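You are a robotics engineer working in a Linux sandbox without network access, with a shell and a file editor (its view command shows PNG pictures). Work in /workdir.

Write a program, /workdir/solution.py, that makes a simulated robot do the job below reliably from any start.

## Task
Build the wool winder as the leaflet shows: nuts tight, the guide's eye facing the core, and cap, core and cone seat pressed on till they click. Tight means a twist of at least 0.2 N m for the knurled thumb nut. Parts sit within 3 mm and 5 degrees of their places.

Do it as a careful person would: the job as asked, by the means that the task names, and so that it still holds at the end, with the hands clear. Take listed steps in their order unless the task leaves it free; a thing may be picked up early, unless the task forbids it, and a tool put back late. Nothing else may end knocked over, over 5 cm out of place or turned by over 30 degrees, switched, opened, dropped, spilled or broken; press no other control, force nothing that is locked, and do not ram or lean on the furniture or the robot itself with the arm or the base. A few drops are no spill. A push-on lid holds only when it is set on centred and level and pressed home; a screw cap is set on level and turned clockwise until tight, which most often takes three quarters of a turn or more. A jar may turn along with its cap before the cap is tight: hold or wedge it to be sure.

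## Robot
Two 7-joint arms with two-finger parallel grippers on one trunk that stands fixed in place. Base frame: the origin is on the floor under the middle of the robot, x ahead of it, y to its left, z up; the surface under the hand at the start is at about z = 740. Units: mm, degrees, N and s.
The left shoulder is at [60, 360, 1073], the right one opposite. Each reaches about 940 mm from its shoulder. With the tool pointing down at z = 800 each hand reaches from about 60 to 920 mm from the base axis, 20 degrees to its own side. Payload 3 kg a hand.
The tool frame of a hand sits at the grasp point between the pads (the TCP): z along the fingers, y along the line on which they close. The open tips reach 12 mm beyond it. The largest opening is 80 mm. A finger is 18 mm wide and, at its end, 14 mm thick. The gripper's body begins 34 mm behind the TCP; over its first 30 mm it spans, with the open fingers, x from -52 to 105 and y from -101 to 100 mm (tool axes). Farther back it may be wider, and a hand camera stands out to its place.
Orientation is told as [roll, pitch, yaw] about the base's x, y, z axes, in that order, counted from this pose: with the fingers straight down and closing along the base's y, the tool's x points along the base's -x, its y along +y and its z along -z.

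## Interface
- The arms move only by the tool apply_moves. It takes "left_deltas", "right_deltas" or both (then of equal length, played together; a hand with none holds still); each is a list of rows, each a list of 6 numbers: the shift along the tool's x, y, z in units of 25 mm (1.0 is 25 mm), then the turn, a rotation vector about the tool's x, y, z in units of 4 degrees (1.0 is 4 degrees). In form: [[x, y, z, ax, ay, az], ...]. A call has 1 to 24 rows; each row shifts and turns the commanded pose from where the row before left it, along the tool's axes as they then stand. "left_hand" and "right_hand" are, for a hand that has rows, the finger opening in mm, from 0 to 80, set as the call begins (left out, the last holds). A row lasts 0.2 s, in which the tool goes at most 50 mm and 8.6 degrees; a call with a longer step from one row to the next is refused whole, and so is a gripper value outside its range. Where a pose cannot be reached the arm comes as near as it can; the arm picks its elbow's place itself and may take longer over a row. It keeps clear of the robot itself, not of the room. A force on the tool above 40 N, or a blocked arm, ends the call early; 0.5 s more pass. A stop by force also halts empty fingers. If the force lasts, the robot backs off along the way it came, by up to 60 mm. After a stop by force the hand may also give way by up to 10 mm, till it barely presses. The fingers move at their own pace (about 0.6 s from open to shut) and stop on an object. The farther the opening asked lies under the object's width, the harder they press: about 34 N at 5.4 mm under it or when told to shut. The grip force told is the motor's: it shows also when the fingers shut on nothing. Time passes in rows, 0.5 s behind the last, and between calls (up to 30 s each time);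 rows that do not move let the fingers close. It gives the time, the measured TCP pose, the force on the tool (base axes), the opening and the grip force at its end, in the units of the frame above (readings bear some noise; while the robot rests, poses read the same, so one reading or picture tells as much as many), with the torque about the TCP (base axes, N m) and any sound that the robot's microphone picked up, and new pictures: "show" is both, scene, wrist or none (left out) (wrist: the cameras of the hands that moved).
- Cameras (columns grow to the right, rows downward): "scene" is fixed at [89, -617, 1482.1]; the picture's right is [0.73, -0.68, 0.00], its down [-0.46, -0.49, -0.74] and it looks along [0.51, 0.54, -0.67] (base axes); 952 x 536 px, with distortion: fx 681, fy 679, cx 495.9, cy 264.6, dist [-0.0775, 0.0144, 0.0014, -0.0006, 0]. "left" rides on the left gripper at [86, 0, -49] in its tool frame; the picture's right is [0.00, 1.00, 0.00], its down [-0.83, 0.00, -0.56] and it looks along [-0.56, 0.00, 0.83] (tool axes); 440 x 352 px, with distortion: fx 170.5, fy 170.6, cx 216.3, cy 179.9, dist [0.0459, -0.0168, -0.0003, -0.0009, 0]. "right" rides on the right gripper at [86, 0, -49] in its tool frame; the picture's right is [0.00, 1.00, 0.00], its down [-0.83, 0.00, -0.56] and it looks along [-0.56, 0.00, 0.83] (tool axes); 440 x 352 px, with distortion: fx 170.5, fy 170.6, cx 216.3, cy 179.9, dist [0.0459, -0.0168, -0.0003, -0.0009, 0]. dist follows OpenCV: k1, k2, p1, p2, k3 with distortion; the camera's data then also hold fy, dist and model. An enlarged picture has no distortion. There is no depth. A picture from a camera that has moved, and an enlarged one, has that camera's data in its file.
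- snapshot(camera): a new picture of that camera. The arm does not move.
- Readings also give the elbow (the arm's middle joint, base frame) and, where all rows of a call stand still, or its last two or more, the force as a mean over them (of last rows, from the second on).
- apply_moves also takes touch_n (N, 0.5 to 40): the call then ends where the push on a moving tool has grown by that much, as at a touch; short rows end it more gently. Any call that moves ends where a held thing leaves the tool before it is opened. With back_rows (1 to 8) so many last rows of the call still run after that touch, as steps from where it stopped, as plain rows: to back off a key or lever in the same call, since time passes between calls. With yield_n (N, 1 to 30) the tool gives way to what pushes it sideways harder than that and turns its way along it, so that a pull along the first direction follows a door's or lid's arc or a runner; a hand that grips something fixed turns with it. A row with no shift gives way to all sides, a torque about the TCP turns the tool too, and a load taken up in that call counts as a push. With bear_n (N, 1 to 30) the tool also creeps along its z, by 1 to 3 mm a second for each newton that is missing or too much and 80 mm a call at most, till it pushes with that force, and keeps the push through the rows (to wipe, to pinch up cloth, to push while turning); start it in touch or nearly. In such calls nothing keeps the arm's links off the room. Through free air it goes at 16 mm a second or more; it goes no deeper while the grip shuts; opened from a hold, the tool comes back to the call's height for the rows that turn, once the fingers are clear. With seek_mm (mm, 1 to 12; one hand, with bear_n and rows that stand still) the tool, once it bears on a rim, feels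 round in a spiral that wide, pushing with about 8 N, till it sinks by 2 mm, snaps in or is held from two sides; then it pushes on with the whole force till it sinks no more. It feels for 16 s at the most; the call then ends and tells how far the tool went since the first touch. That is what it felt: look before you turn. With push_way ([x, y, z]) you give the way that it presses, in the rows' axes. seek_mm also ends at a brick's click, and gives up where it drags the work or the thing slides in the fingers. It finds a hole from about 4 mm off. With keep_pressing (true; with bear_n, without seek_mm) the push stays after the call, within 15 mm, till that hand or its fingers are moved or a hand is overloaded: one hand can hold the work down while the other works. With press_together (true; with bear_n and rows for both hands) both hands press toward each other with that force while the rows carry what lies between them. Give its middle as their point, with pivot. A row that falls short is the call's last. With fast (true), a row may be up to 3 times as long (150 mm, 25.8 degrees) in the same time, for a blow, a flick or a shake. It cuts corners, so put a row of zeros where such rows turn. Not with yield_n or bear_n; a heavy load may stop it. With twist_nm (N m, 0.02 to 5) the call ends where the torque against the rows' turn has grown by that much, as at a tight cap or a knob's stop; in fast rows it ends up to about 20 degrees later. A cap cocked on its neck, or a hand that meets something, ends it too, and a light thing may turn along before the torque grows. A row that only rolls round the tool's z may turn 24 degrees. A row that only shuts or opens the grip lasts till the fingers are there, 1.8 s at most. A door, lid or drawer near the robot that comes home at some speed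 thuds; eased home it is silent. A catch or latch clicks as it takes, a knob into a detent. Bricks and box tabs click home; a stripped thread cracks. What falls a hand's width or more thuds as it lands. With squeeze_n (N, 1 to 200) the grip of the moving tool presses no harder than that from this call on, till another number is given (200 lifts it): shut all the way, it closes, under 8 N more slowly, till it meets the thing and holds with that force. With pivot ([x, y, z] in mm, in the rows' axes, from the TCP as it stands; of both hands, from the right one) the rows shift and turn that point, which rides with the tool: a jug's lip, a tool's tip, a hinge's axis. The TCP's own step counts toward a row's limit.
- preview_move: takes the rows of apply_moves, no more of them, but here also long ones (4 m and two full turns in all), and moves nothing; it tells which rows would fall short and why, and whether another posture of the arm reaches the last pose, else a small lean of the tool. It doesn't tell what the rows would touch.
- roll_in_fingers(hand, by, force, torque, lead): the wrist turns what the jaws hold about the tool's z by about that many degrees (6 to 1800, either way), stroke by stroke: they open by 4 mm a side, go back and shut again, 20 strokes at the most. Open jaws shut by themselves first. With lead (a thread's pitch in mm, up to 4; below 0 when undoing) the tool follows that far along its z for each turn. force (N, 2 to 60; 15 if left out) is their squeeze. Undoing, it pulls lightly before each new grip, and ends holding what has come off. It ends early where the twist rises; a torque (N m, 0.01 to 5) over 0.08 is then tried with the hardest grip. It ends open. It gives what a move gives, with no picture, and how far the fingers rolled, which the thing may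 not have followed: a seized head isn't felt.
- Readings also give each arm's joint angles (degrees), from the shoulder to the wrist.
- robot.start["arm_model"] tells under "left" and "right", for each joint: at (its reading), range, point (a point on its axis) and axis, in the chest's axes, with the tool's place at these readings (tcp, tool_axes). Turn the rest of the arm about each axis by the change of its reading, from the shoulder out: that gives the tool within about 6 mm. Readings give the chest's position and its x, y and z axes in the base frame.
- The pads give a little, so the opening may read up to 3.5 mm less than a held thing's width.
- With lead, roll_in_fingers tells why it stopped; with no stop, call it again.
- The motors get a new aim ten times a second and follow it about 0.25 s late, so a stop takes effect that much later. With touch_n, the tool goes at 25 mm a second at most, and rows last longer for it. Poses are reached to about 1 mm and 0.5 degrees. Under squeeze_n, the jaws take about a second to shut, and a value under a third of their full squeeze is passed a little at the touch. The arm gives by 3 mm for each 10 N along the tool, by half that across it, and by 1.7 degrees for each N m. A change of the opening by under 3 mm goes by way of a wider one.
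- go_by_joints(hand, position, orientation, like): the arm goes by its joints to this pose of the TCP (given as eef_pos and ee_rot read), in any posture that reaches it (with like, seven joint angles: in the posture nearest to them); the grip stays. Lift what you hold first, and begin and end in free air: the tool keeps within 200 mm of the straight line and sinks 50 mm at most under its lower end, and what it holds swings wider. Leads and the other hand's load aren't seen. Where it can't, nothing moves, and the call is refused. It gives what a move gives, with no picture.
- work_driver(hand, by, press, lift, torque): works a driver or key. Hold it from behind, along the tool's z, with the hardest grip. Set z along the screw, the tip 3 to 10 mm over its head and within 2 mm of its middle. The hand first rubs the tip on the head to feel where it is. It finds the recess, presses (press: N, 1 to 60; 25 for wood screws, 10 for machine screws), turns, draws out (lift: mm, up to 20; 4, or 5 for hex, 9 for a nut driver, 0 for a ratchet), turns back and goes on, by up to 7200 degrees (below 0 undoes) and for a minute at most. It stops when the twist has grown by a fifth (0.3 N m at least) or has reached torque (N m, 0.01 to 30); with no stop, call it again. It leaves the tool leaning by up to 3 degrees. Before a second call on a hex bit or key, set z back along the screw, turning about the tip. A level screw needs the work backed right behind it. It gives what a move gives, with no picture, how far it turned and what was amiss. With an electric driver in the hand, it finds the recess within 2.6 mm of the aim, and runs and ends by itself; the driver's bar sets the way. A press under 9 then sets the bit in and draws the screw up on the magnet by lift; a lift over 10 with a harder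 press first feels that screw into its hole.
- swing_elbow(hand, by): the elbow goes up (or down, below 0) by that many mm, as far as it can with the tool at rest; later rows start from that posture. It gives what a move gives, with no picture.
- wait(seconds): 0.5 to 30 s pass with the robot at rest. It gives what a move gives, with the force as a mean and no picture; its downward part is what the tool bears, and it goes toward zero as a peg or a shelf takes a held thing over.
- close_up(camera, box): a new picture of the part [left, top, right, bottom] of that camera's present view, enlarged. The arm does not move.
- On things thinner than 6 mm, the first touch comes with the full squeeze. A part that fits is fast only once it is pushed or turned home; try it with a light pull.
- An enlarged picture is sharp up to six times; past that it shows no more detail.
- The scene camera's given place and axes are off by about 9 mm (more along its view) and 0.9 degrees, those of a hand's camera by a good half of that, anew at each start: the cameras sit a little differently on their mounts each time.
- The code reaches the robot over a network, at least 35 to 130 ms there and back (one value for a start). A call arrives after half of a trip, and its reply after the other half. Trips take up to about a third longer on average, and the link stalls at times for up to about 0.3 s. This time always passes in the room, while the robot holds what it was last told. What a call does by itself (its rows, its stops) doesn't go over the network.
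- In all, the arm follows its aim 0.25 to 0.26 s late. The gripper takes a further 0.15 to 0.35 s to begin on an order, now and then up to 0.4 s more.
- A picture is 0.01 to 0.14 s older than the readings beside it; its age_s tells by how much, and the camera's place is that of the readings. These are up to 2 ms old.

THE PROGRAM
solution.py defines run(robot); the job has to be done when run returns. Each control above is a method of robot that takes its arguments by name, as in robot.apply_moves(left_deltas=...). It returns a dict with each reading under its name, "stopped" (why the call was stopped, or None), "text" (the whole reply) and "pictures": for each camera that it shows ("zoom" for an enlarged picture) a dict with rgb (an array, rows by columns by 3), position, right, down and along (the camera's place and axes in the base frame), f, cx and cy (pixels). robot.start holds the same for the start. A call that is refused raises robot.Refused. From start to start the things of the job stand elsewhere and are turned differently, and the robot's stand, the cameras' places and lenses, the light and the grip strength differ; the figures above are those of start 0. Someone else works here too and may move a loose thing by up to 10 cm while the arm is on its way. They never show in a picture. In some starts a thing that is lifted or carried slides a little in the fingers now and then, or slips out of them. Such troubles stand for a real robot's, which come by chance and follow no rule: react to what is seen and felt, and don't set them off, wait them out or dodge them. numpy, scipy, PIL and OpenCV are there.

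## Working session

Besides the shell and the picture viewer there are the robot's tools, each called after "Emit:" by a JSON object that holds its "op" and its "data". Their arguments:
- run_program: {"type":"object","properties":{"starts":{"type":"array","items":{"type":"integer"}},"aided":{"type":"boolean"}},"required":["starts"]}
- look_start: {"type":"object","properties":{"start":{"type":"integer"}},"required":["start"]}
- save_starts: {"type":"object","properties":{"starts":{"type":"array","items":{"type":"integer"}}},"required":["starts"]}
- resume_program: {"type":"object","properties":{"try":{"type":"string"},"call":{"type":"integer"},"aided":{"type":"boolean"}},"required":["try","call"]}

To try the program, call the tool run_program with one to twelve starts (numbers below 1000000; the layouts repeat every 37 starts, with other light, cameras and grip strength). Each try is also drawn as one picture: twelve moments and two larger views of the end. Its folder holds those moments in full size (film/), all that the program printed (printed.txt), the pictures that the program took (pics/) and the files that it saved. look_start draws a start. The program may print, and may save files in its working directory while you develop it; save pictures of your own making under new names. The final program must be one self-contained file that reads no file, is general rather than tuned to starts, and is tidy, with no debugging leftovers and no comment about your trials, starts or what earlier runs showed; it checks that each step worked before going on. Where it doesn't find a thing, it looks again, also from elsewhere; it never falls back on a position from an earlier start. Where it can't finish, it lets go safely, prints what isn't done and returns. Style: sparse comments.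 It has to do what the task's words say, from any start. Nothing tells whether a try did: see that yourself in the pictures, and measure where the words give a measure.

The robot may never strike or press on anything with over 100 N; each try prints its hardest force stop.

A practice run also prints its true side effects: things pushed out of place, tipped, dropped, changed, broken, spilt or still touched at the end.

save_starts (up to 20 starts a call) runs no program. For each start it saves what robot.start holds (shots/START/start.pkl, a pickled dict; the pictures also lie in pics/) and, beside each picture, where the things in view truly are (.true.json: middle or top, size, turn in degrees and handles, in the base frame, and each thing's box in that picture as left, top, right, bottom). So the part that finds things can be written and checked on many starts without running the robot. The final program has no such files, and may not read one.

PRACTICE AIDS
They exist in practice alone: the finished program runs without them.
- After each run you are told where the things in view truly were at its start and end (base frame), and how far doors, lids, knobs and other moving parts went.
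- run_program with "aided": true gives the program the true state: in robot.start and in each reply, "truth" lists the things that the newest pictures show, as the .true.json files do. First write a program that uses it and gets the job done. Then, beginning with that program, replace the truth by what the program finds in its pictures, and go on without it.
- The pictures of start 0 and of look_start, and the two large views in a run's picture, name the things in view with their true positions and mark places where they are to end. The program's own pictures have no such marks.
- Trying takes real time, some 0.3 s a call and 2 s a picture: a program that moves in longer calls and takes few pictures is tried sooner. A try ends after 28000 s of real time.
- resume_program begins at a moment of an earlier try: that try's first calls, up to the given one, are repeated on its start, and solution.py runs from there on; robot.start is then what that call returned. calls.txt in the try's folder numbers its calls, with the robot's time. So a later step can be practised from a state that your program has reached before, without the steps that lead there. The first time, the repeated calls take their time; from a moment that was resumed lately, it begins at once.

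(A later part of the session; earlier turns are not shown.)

View /tmp/m1.png

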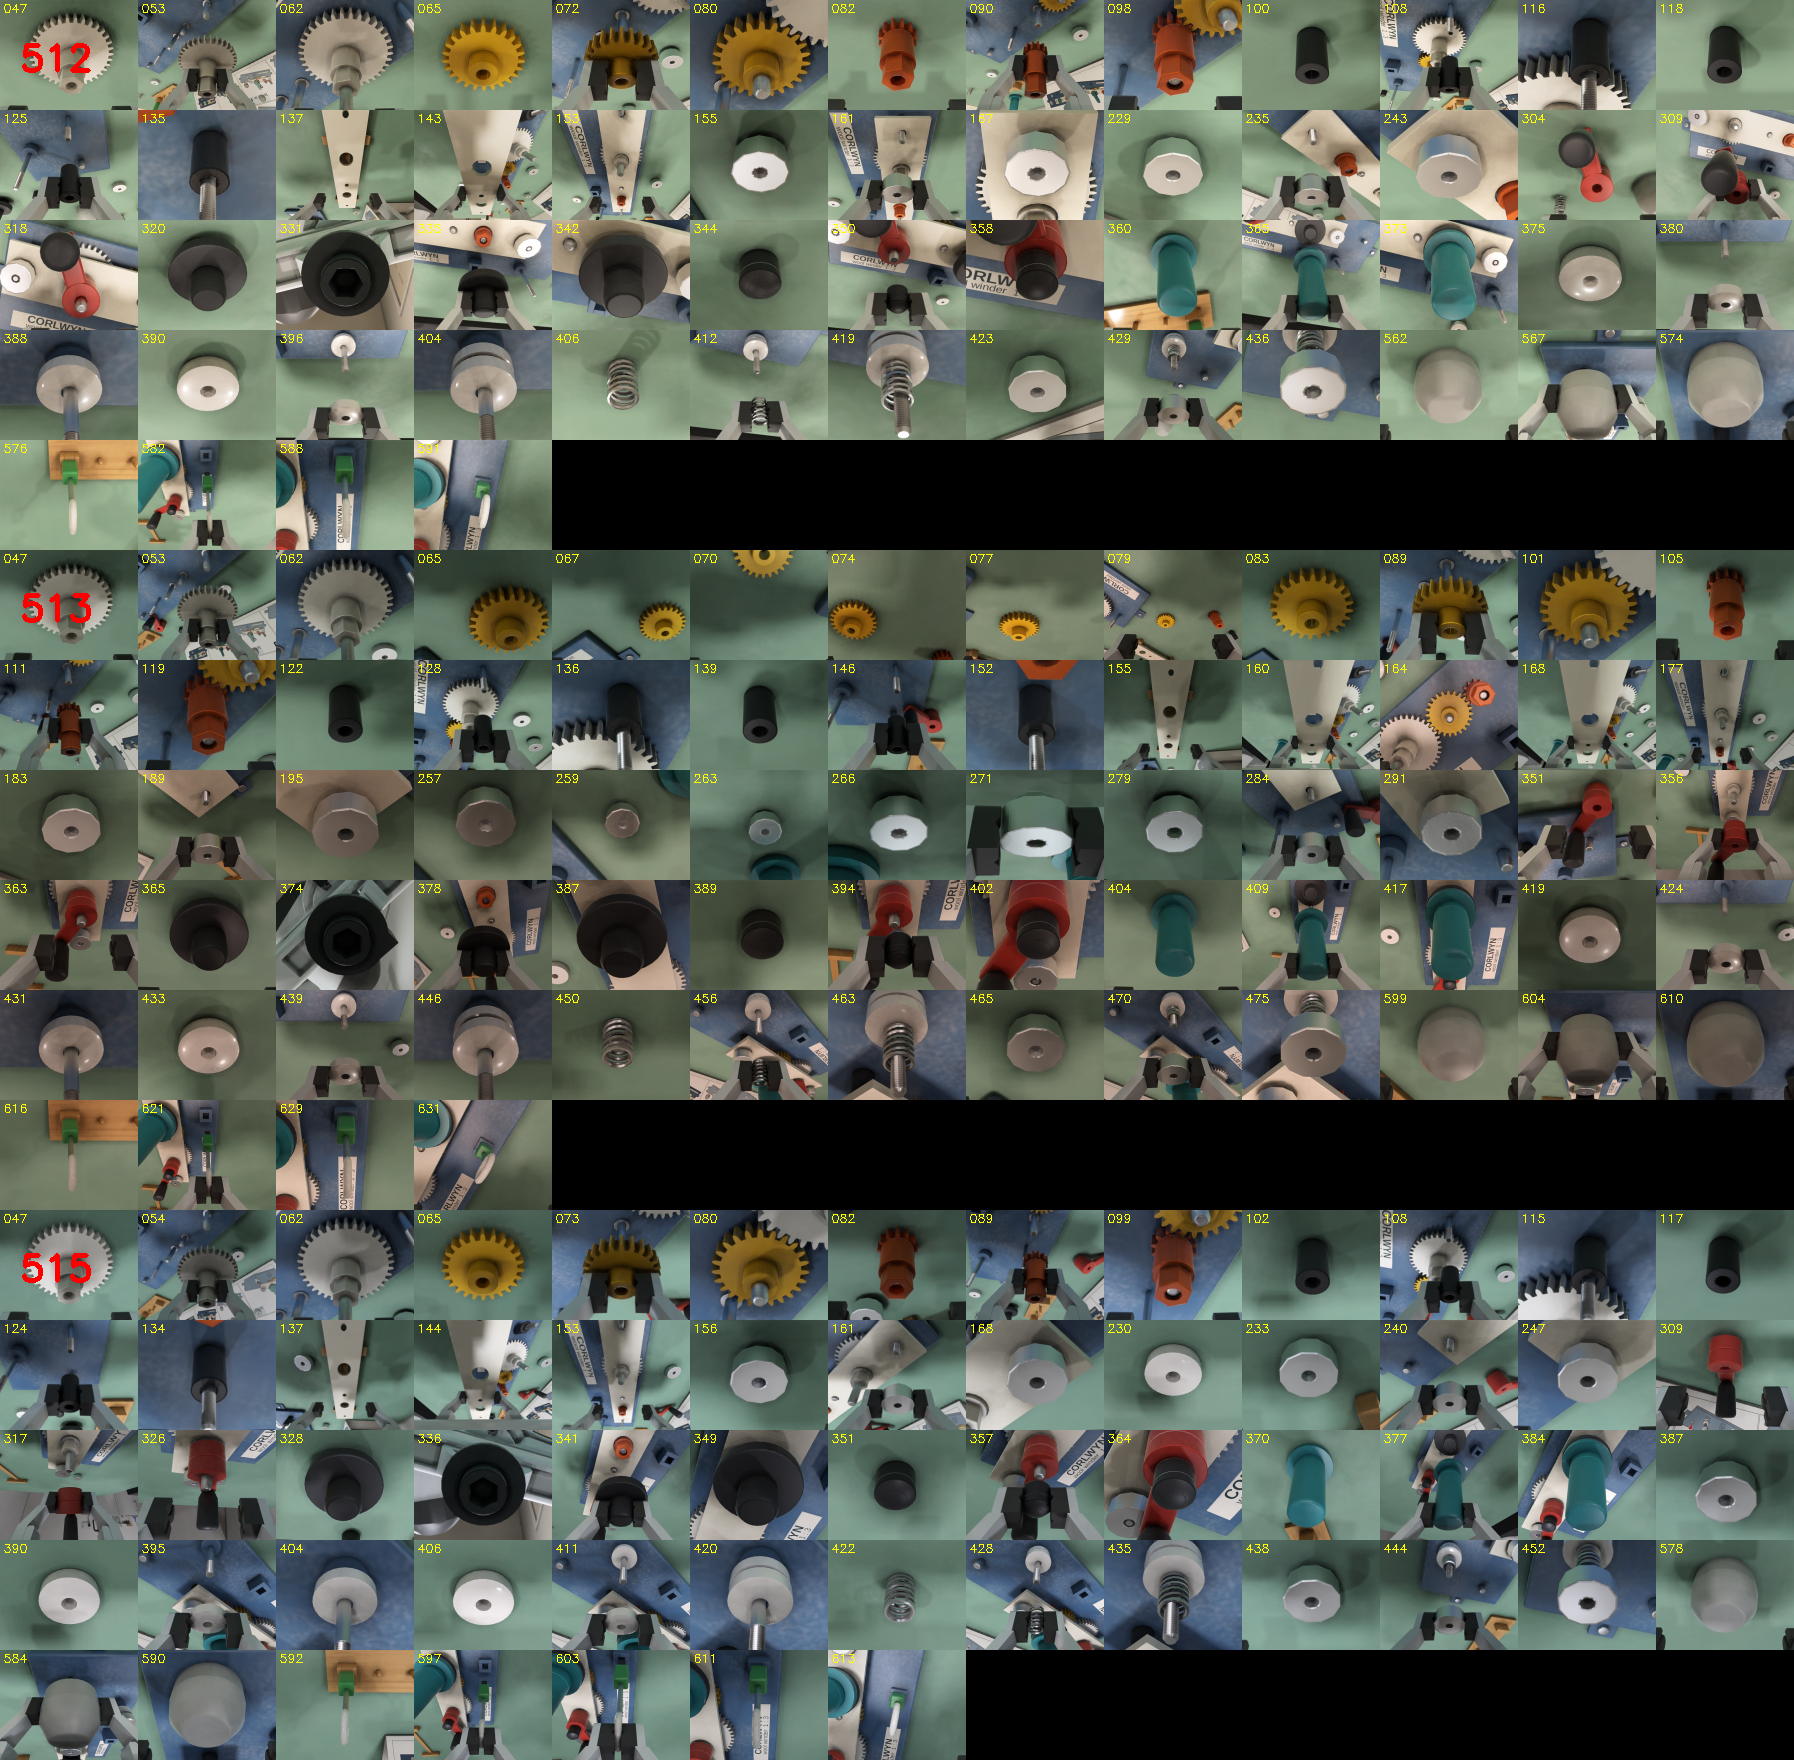

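View /tmp/m2.png

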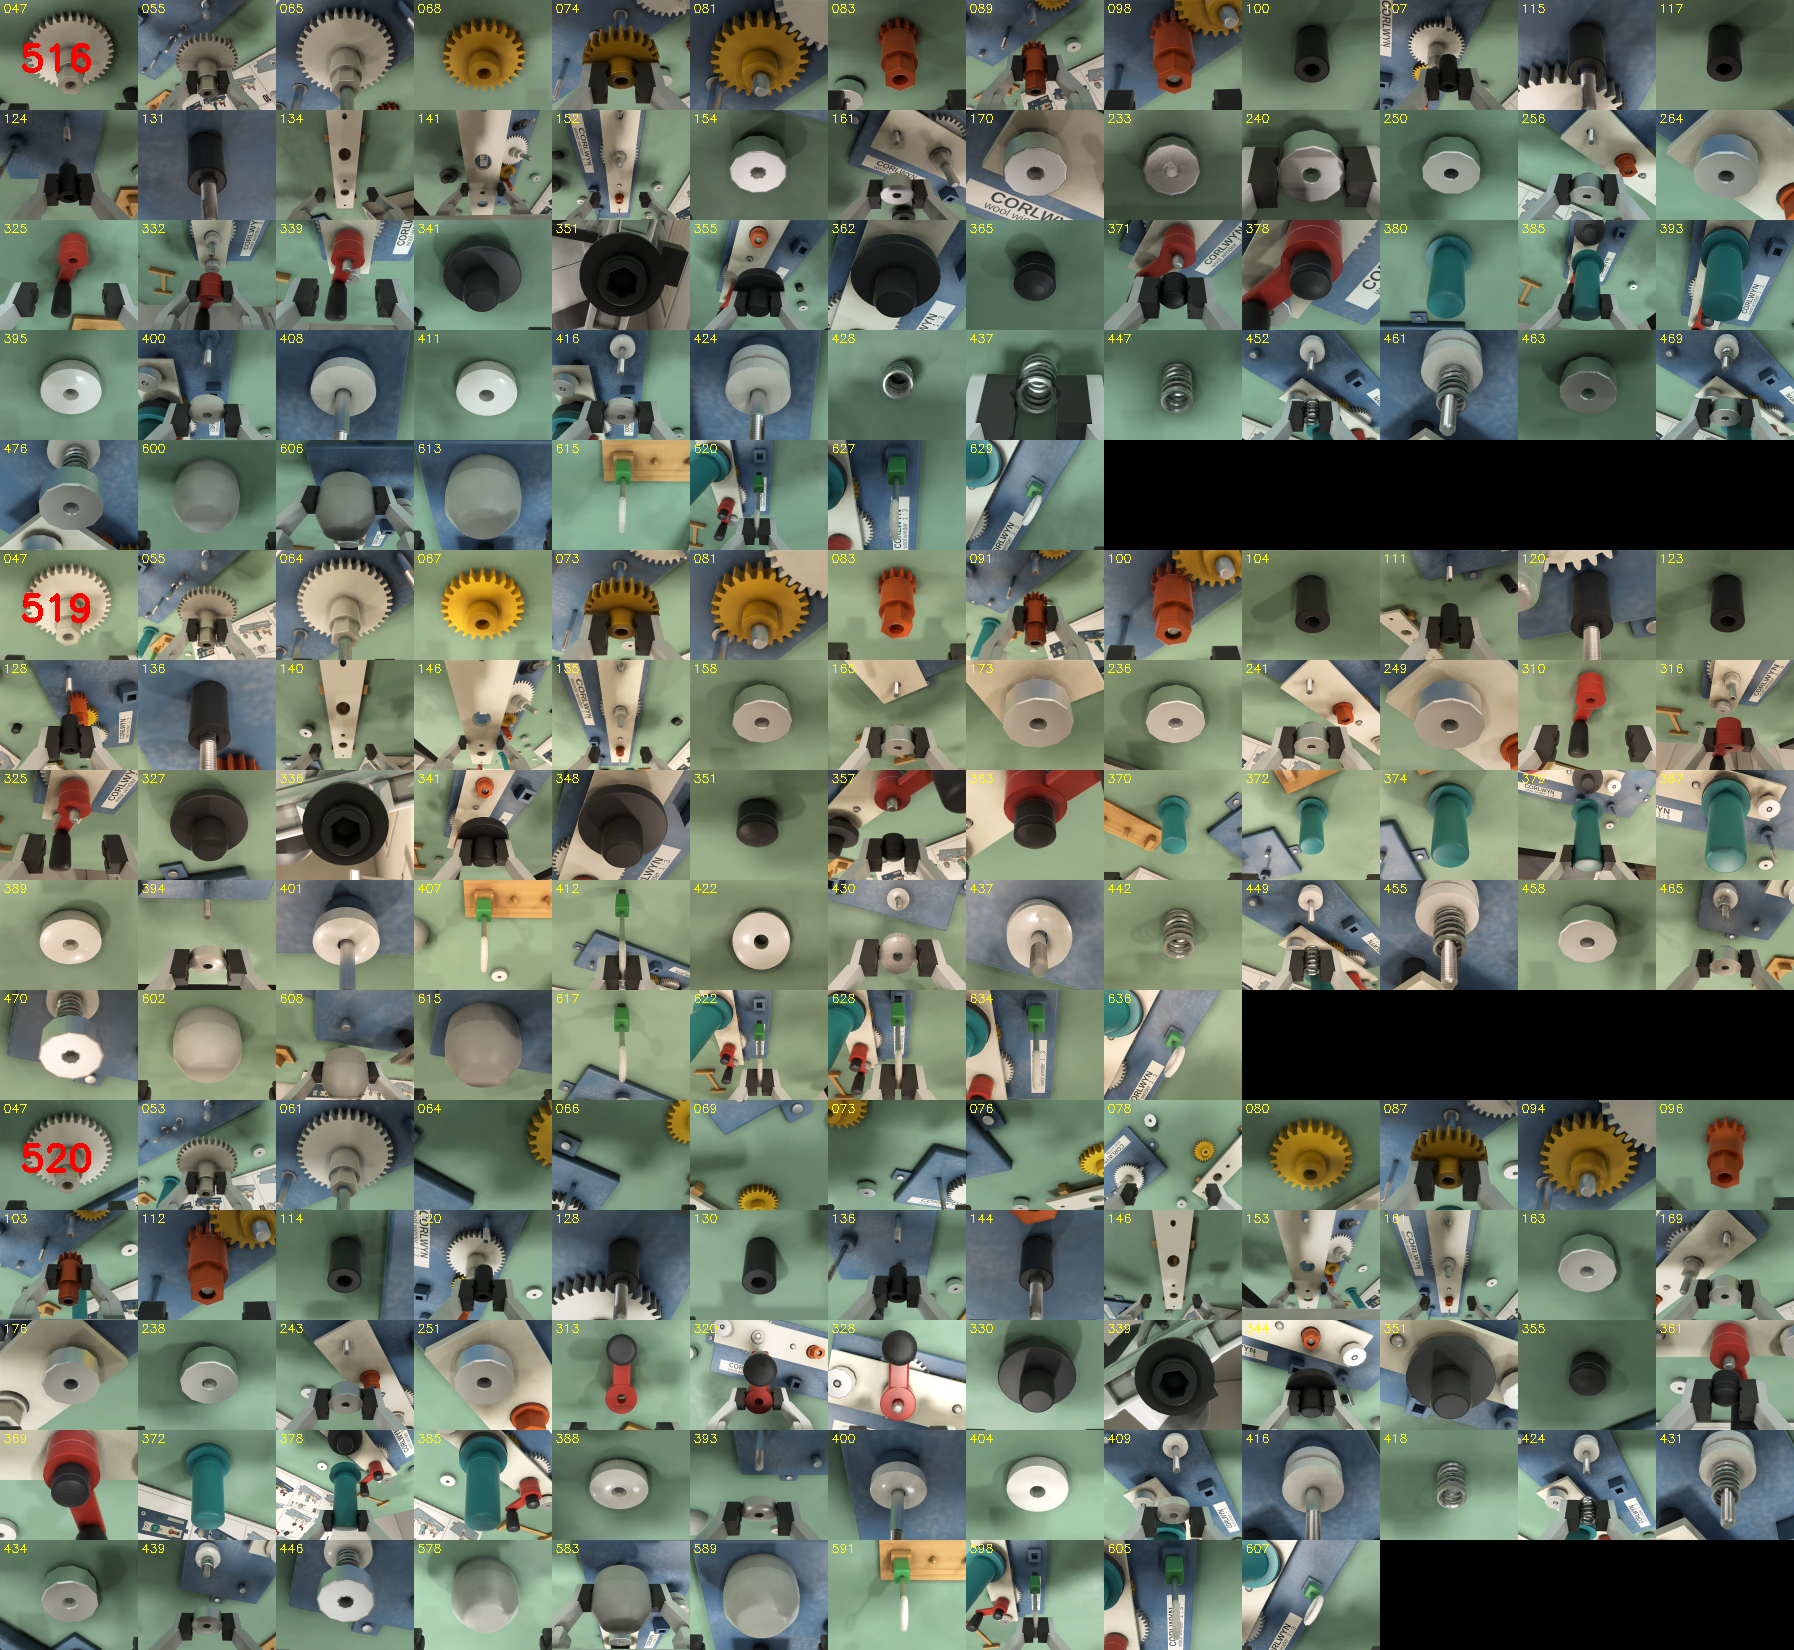

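View /tmp/m3.png

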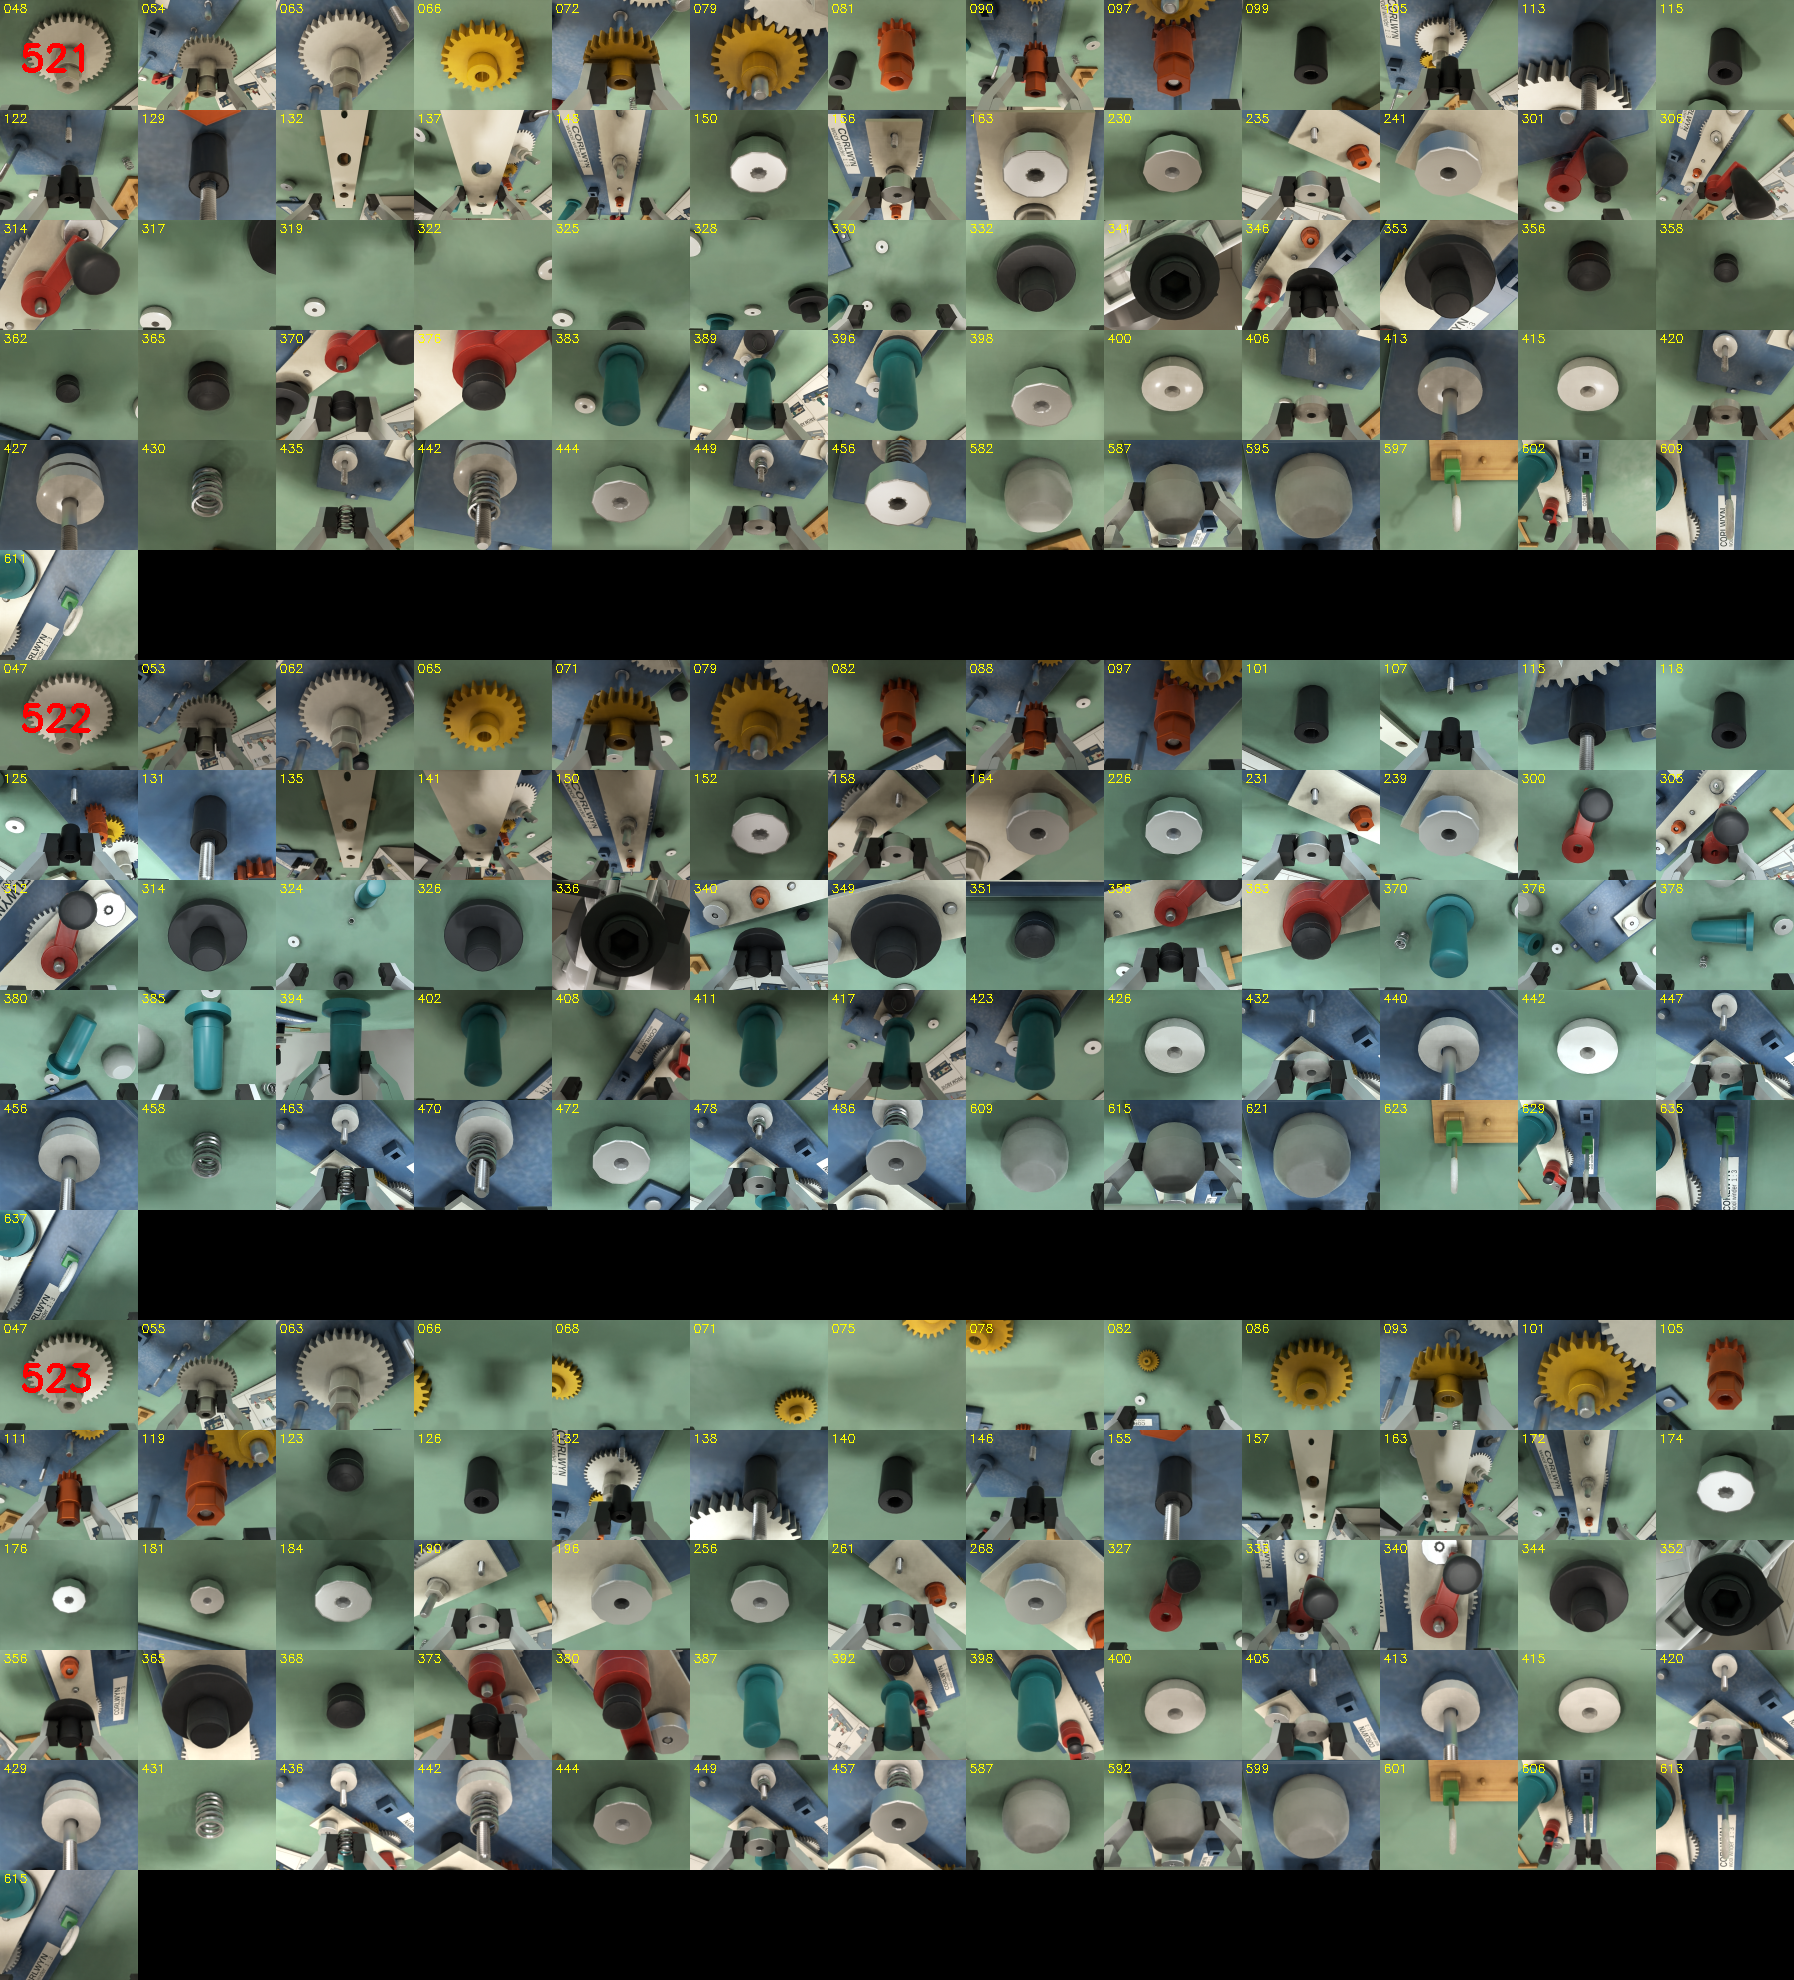

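```bash
cd /workdir; grep -n -i "click\|twist_nm\|TIGHT\|print(\|open(" solution.py | head -50; for d in runs/040_*; do cmp -s $d/solution.py solution.py && echo -n "ok "; done; echo
```

```text
801:        self.clicks = 0
813:        self.clicks += heard.count('snap') - heard.count('pop')
921:    def tighten(self, angle, torque):
1654:TIGHT = (0.3, 0.23)
1836:        self.lost, self.tries, self.clicks = None, 0, 0
2248:        clicks = arm.clicks
2258:        seat.done = seat.finish is None or seat.finish == 'press' and arm.clicks > clicks
2296:        clicks = arm.clicks
2304:            if arm.clicks > clicks:
2306:        if arm.clicks <= clicks and above > 2:
2307:            raise Trouble(f'the {thing.kind.name} did not click')
2342:            running = arm.roll(span, twist_nm=0.1)
2344:            for torque in TIGHT * (not running or stroke == strokes - 1):
2345:                if arm.tighten(min(span, 100), torque):
2350:        raise Trouble('the nut is not tight yet')
2371:        clicks, self.clicks = self.clicks, sum(arm.clicks for arm in world.arms)
2373:            seat.done &= seat.finish != 'press' or self.clicks >= clicks  # a pop: one of them has come loose
2431:        print(f'Stopped: {trouble or "too many steps"}. Not done:', ', '.join(left) or 'the last check')
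ok ok ok ok ok ok ok ok ok ok ok ok 
```

```bash
cd /workdir; sed -n 918,940p solution.py; sed -n 2290,2352p solution.py; sed -n 2405,2436p solution.py
```

```text
    def seek(self):
        self.pause(2, bear_n=8, seek_mm=4, **self.downward)

    def tighten(self, angle, torque):
        """Turns a nut by an angle at most, with the hardest grip; tells whether the twist rose to this torque."""
        self.read(self.robot.roll_in_fingers(hand=self.side, by=int(angle), force=60, torque=torque, lead=1.0))
        self.rebase()
        return 'torque asked' in (self.stopped or '')

    def rebase(self):
        """Counts the next move from where the tool is, so that it makes up for the error so far."""
        self.aim = self.pose

    @property
    def wound(self):
        return abs(self.joints[0]) > 110 or max(abs(self.joints[2]), abs(self.joints[4])) > 70

    def unwind(self):
        """Goes by the joints to the parking place, with the elbow straight up."""
        like = [18.0 * self.sign, -25.0, 0.0, 148.0, 0.0, 57.0, 18.0 * self.sign]
        self.read(self.robot.go_by_joints(hand=self.side, position=self.park.p.tolist(), orientation=[0.0] * 3,
                                          like=like))
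        self.rebase()
        """Presses a part home with the shut fingertips."""
        world, thing = self.world, seat.thing
        home = self.spot(seat).p
        arm, tool = self.fingertips(world.terrain(thing), [home + UP * thing.kind.height], 4)
        world.travel(arm, tool.raised(thing.pose.p[2] - home[2] + 8), 0)
        arm.pause(opening=0)
        clicks = arm.clicks
        for force in (30, 38):
            arm.go(tool.raised(-14), mm=1.5, touch_n=force)
            above = arm.pose.p[2] - tool.p[2]
            arm.go(tool.raised(30), mm=20)
            if above < -3:
                self.forget(thing)
                raise Trouble(f'the {thing.kind.name} is not on its seat')
            if arm.clicks > clicks:
                break
        if arm.clicks <= clicks and above > 2:
            raise Trouble(f'the {thing.kind.name} did not click')
        thing.pose, seat.done = Pose(home, thing.pose.R), True

    def sweep(self, seat):
        """The arm that can turn farthest on a nut in one stroke, and the turns between which it can."""
        terrain, options, yaws = self.world.terrain(), [], np.arange(-180, 180, 4)
        tools = [pointing_down(self.spot(seat).p + UP * NUT_GRIP, yaw) for yaw in yaws]
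        clear = np.array([terrain.gap(np.r_[tool.shifted((5, 5, 0))(HAND_CLOUD), tool.shifted((-5, 5, 0))(HAND_CLOUD),
                                            tool.shifted((0, -7, 0))(HAND_CLOUD)]) > 4 for tool in tools])
        for arm in self.world.arms:
            free = clear & (arm.strain(*stacked(tools)) < 2.2)
            for ok, run in itertools.groupby((arm.sign * arm.posture(*stacked(tools))[1]).argsort(), free.__getitem__):
                run = list(run)
                if ok:
                    span = 4 * len(run) - 4
                    options.append((span - 12 * arm.effort(tools[run[-1]]), arm, yaws[run[-1]], span))
        return max(options, key=by_first)[1:]

    def screw(self, seat):
        """Runs a nut down in long strokes with a light grip, and tries it with the hardest where it gets stiff."""
        thing, (arm, yaw, span) = seat.thing, self.sweep(seat)
        width, home, strokes = NUT.holds[0].width, self.spot(seat), int(3400 / span)

        def turn_back():
            turned = wrap(yaw - arm.pose.yaw + 10) + 170
            thing.pose = thing.pose.raised(-min(turned / 360, thing.pose.p[2] - home.p[2]))
            arm.pause(opening=width + 7, squeeze_n=200)
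            arm.roll(-turned)
            arm.go(pointing_down(thing.pose.p + UP * NUT_GRIP, yaw))

        self.world.travel(arm, pointing_down(thing.pose.p + UP * (NUT_GRIP + 25), yaw), width + SLACK)
        arm.go(arm.aim.raised(-25), mm=5, touch_n=10)
        for stroke in range(strokes):
            arm.pause(opening=0, squeeze_n=12)
            arm.go(arm.aim.raised(-span / 360))
            running = arm.roll(span, twist_nm=0.1)
            turn_back()
            for torque in TIGHT * (not running or stroke == strokes - 1):
                if arm.tighten(min(span, 100), torque):
                    arm.go(backed(arm.pose, 42), mm=20)
                    thing.pose, seat.done = home, True
                    return
                turn_back()
        raise Trouble('the nut is not tight yet')

    def recover(self, trouble):
        while self.tries < PATIENCE:
            try:
                if trouble:
                    self.recover(trouble)
                trouble = None
                if not self.step():
                    return
            except self.failures as error:
                trouble = error
            done = sum(seat.done for seat in self.seats)
            self.tries, record = (0, done) if done > record else (self.tries + 1, record)
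        self.give_up(trouble)

    def give_up(self, trouble):
        with contextlib.suppress(*self.failures):
            self.recover(trouble)
        for arm in self.world.arms:
            with contextlib.suppress(*self.failures):
                if arm.load:
                    self.set_down(arm)
            with contextlib.suppress(*self.failures):
                if arm.load:
                    self.lower(arm, TABLE, 4.0)
                    self.let_go(arm)
                self.world.park(arm)
        left = [seat.kind.name for seat in self.seats if not seat.done]
        print(f'Stopped: {trouble or "too many steps"}. Not done:', ', '.join(left) or 'the last check')


def run(robot):
    Job(robot).build()
```

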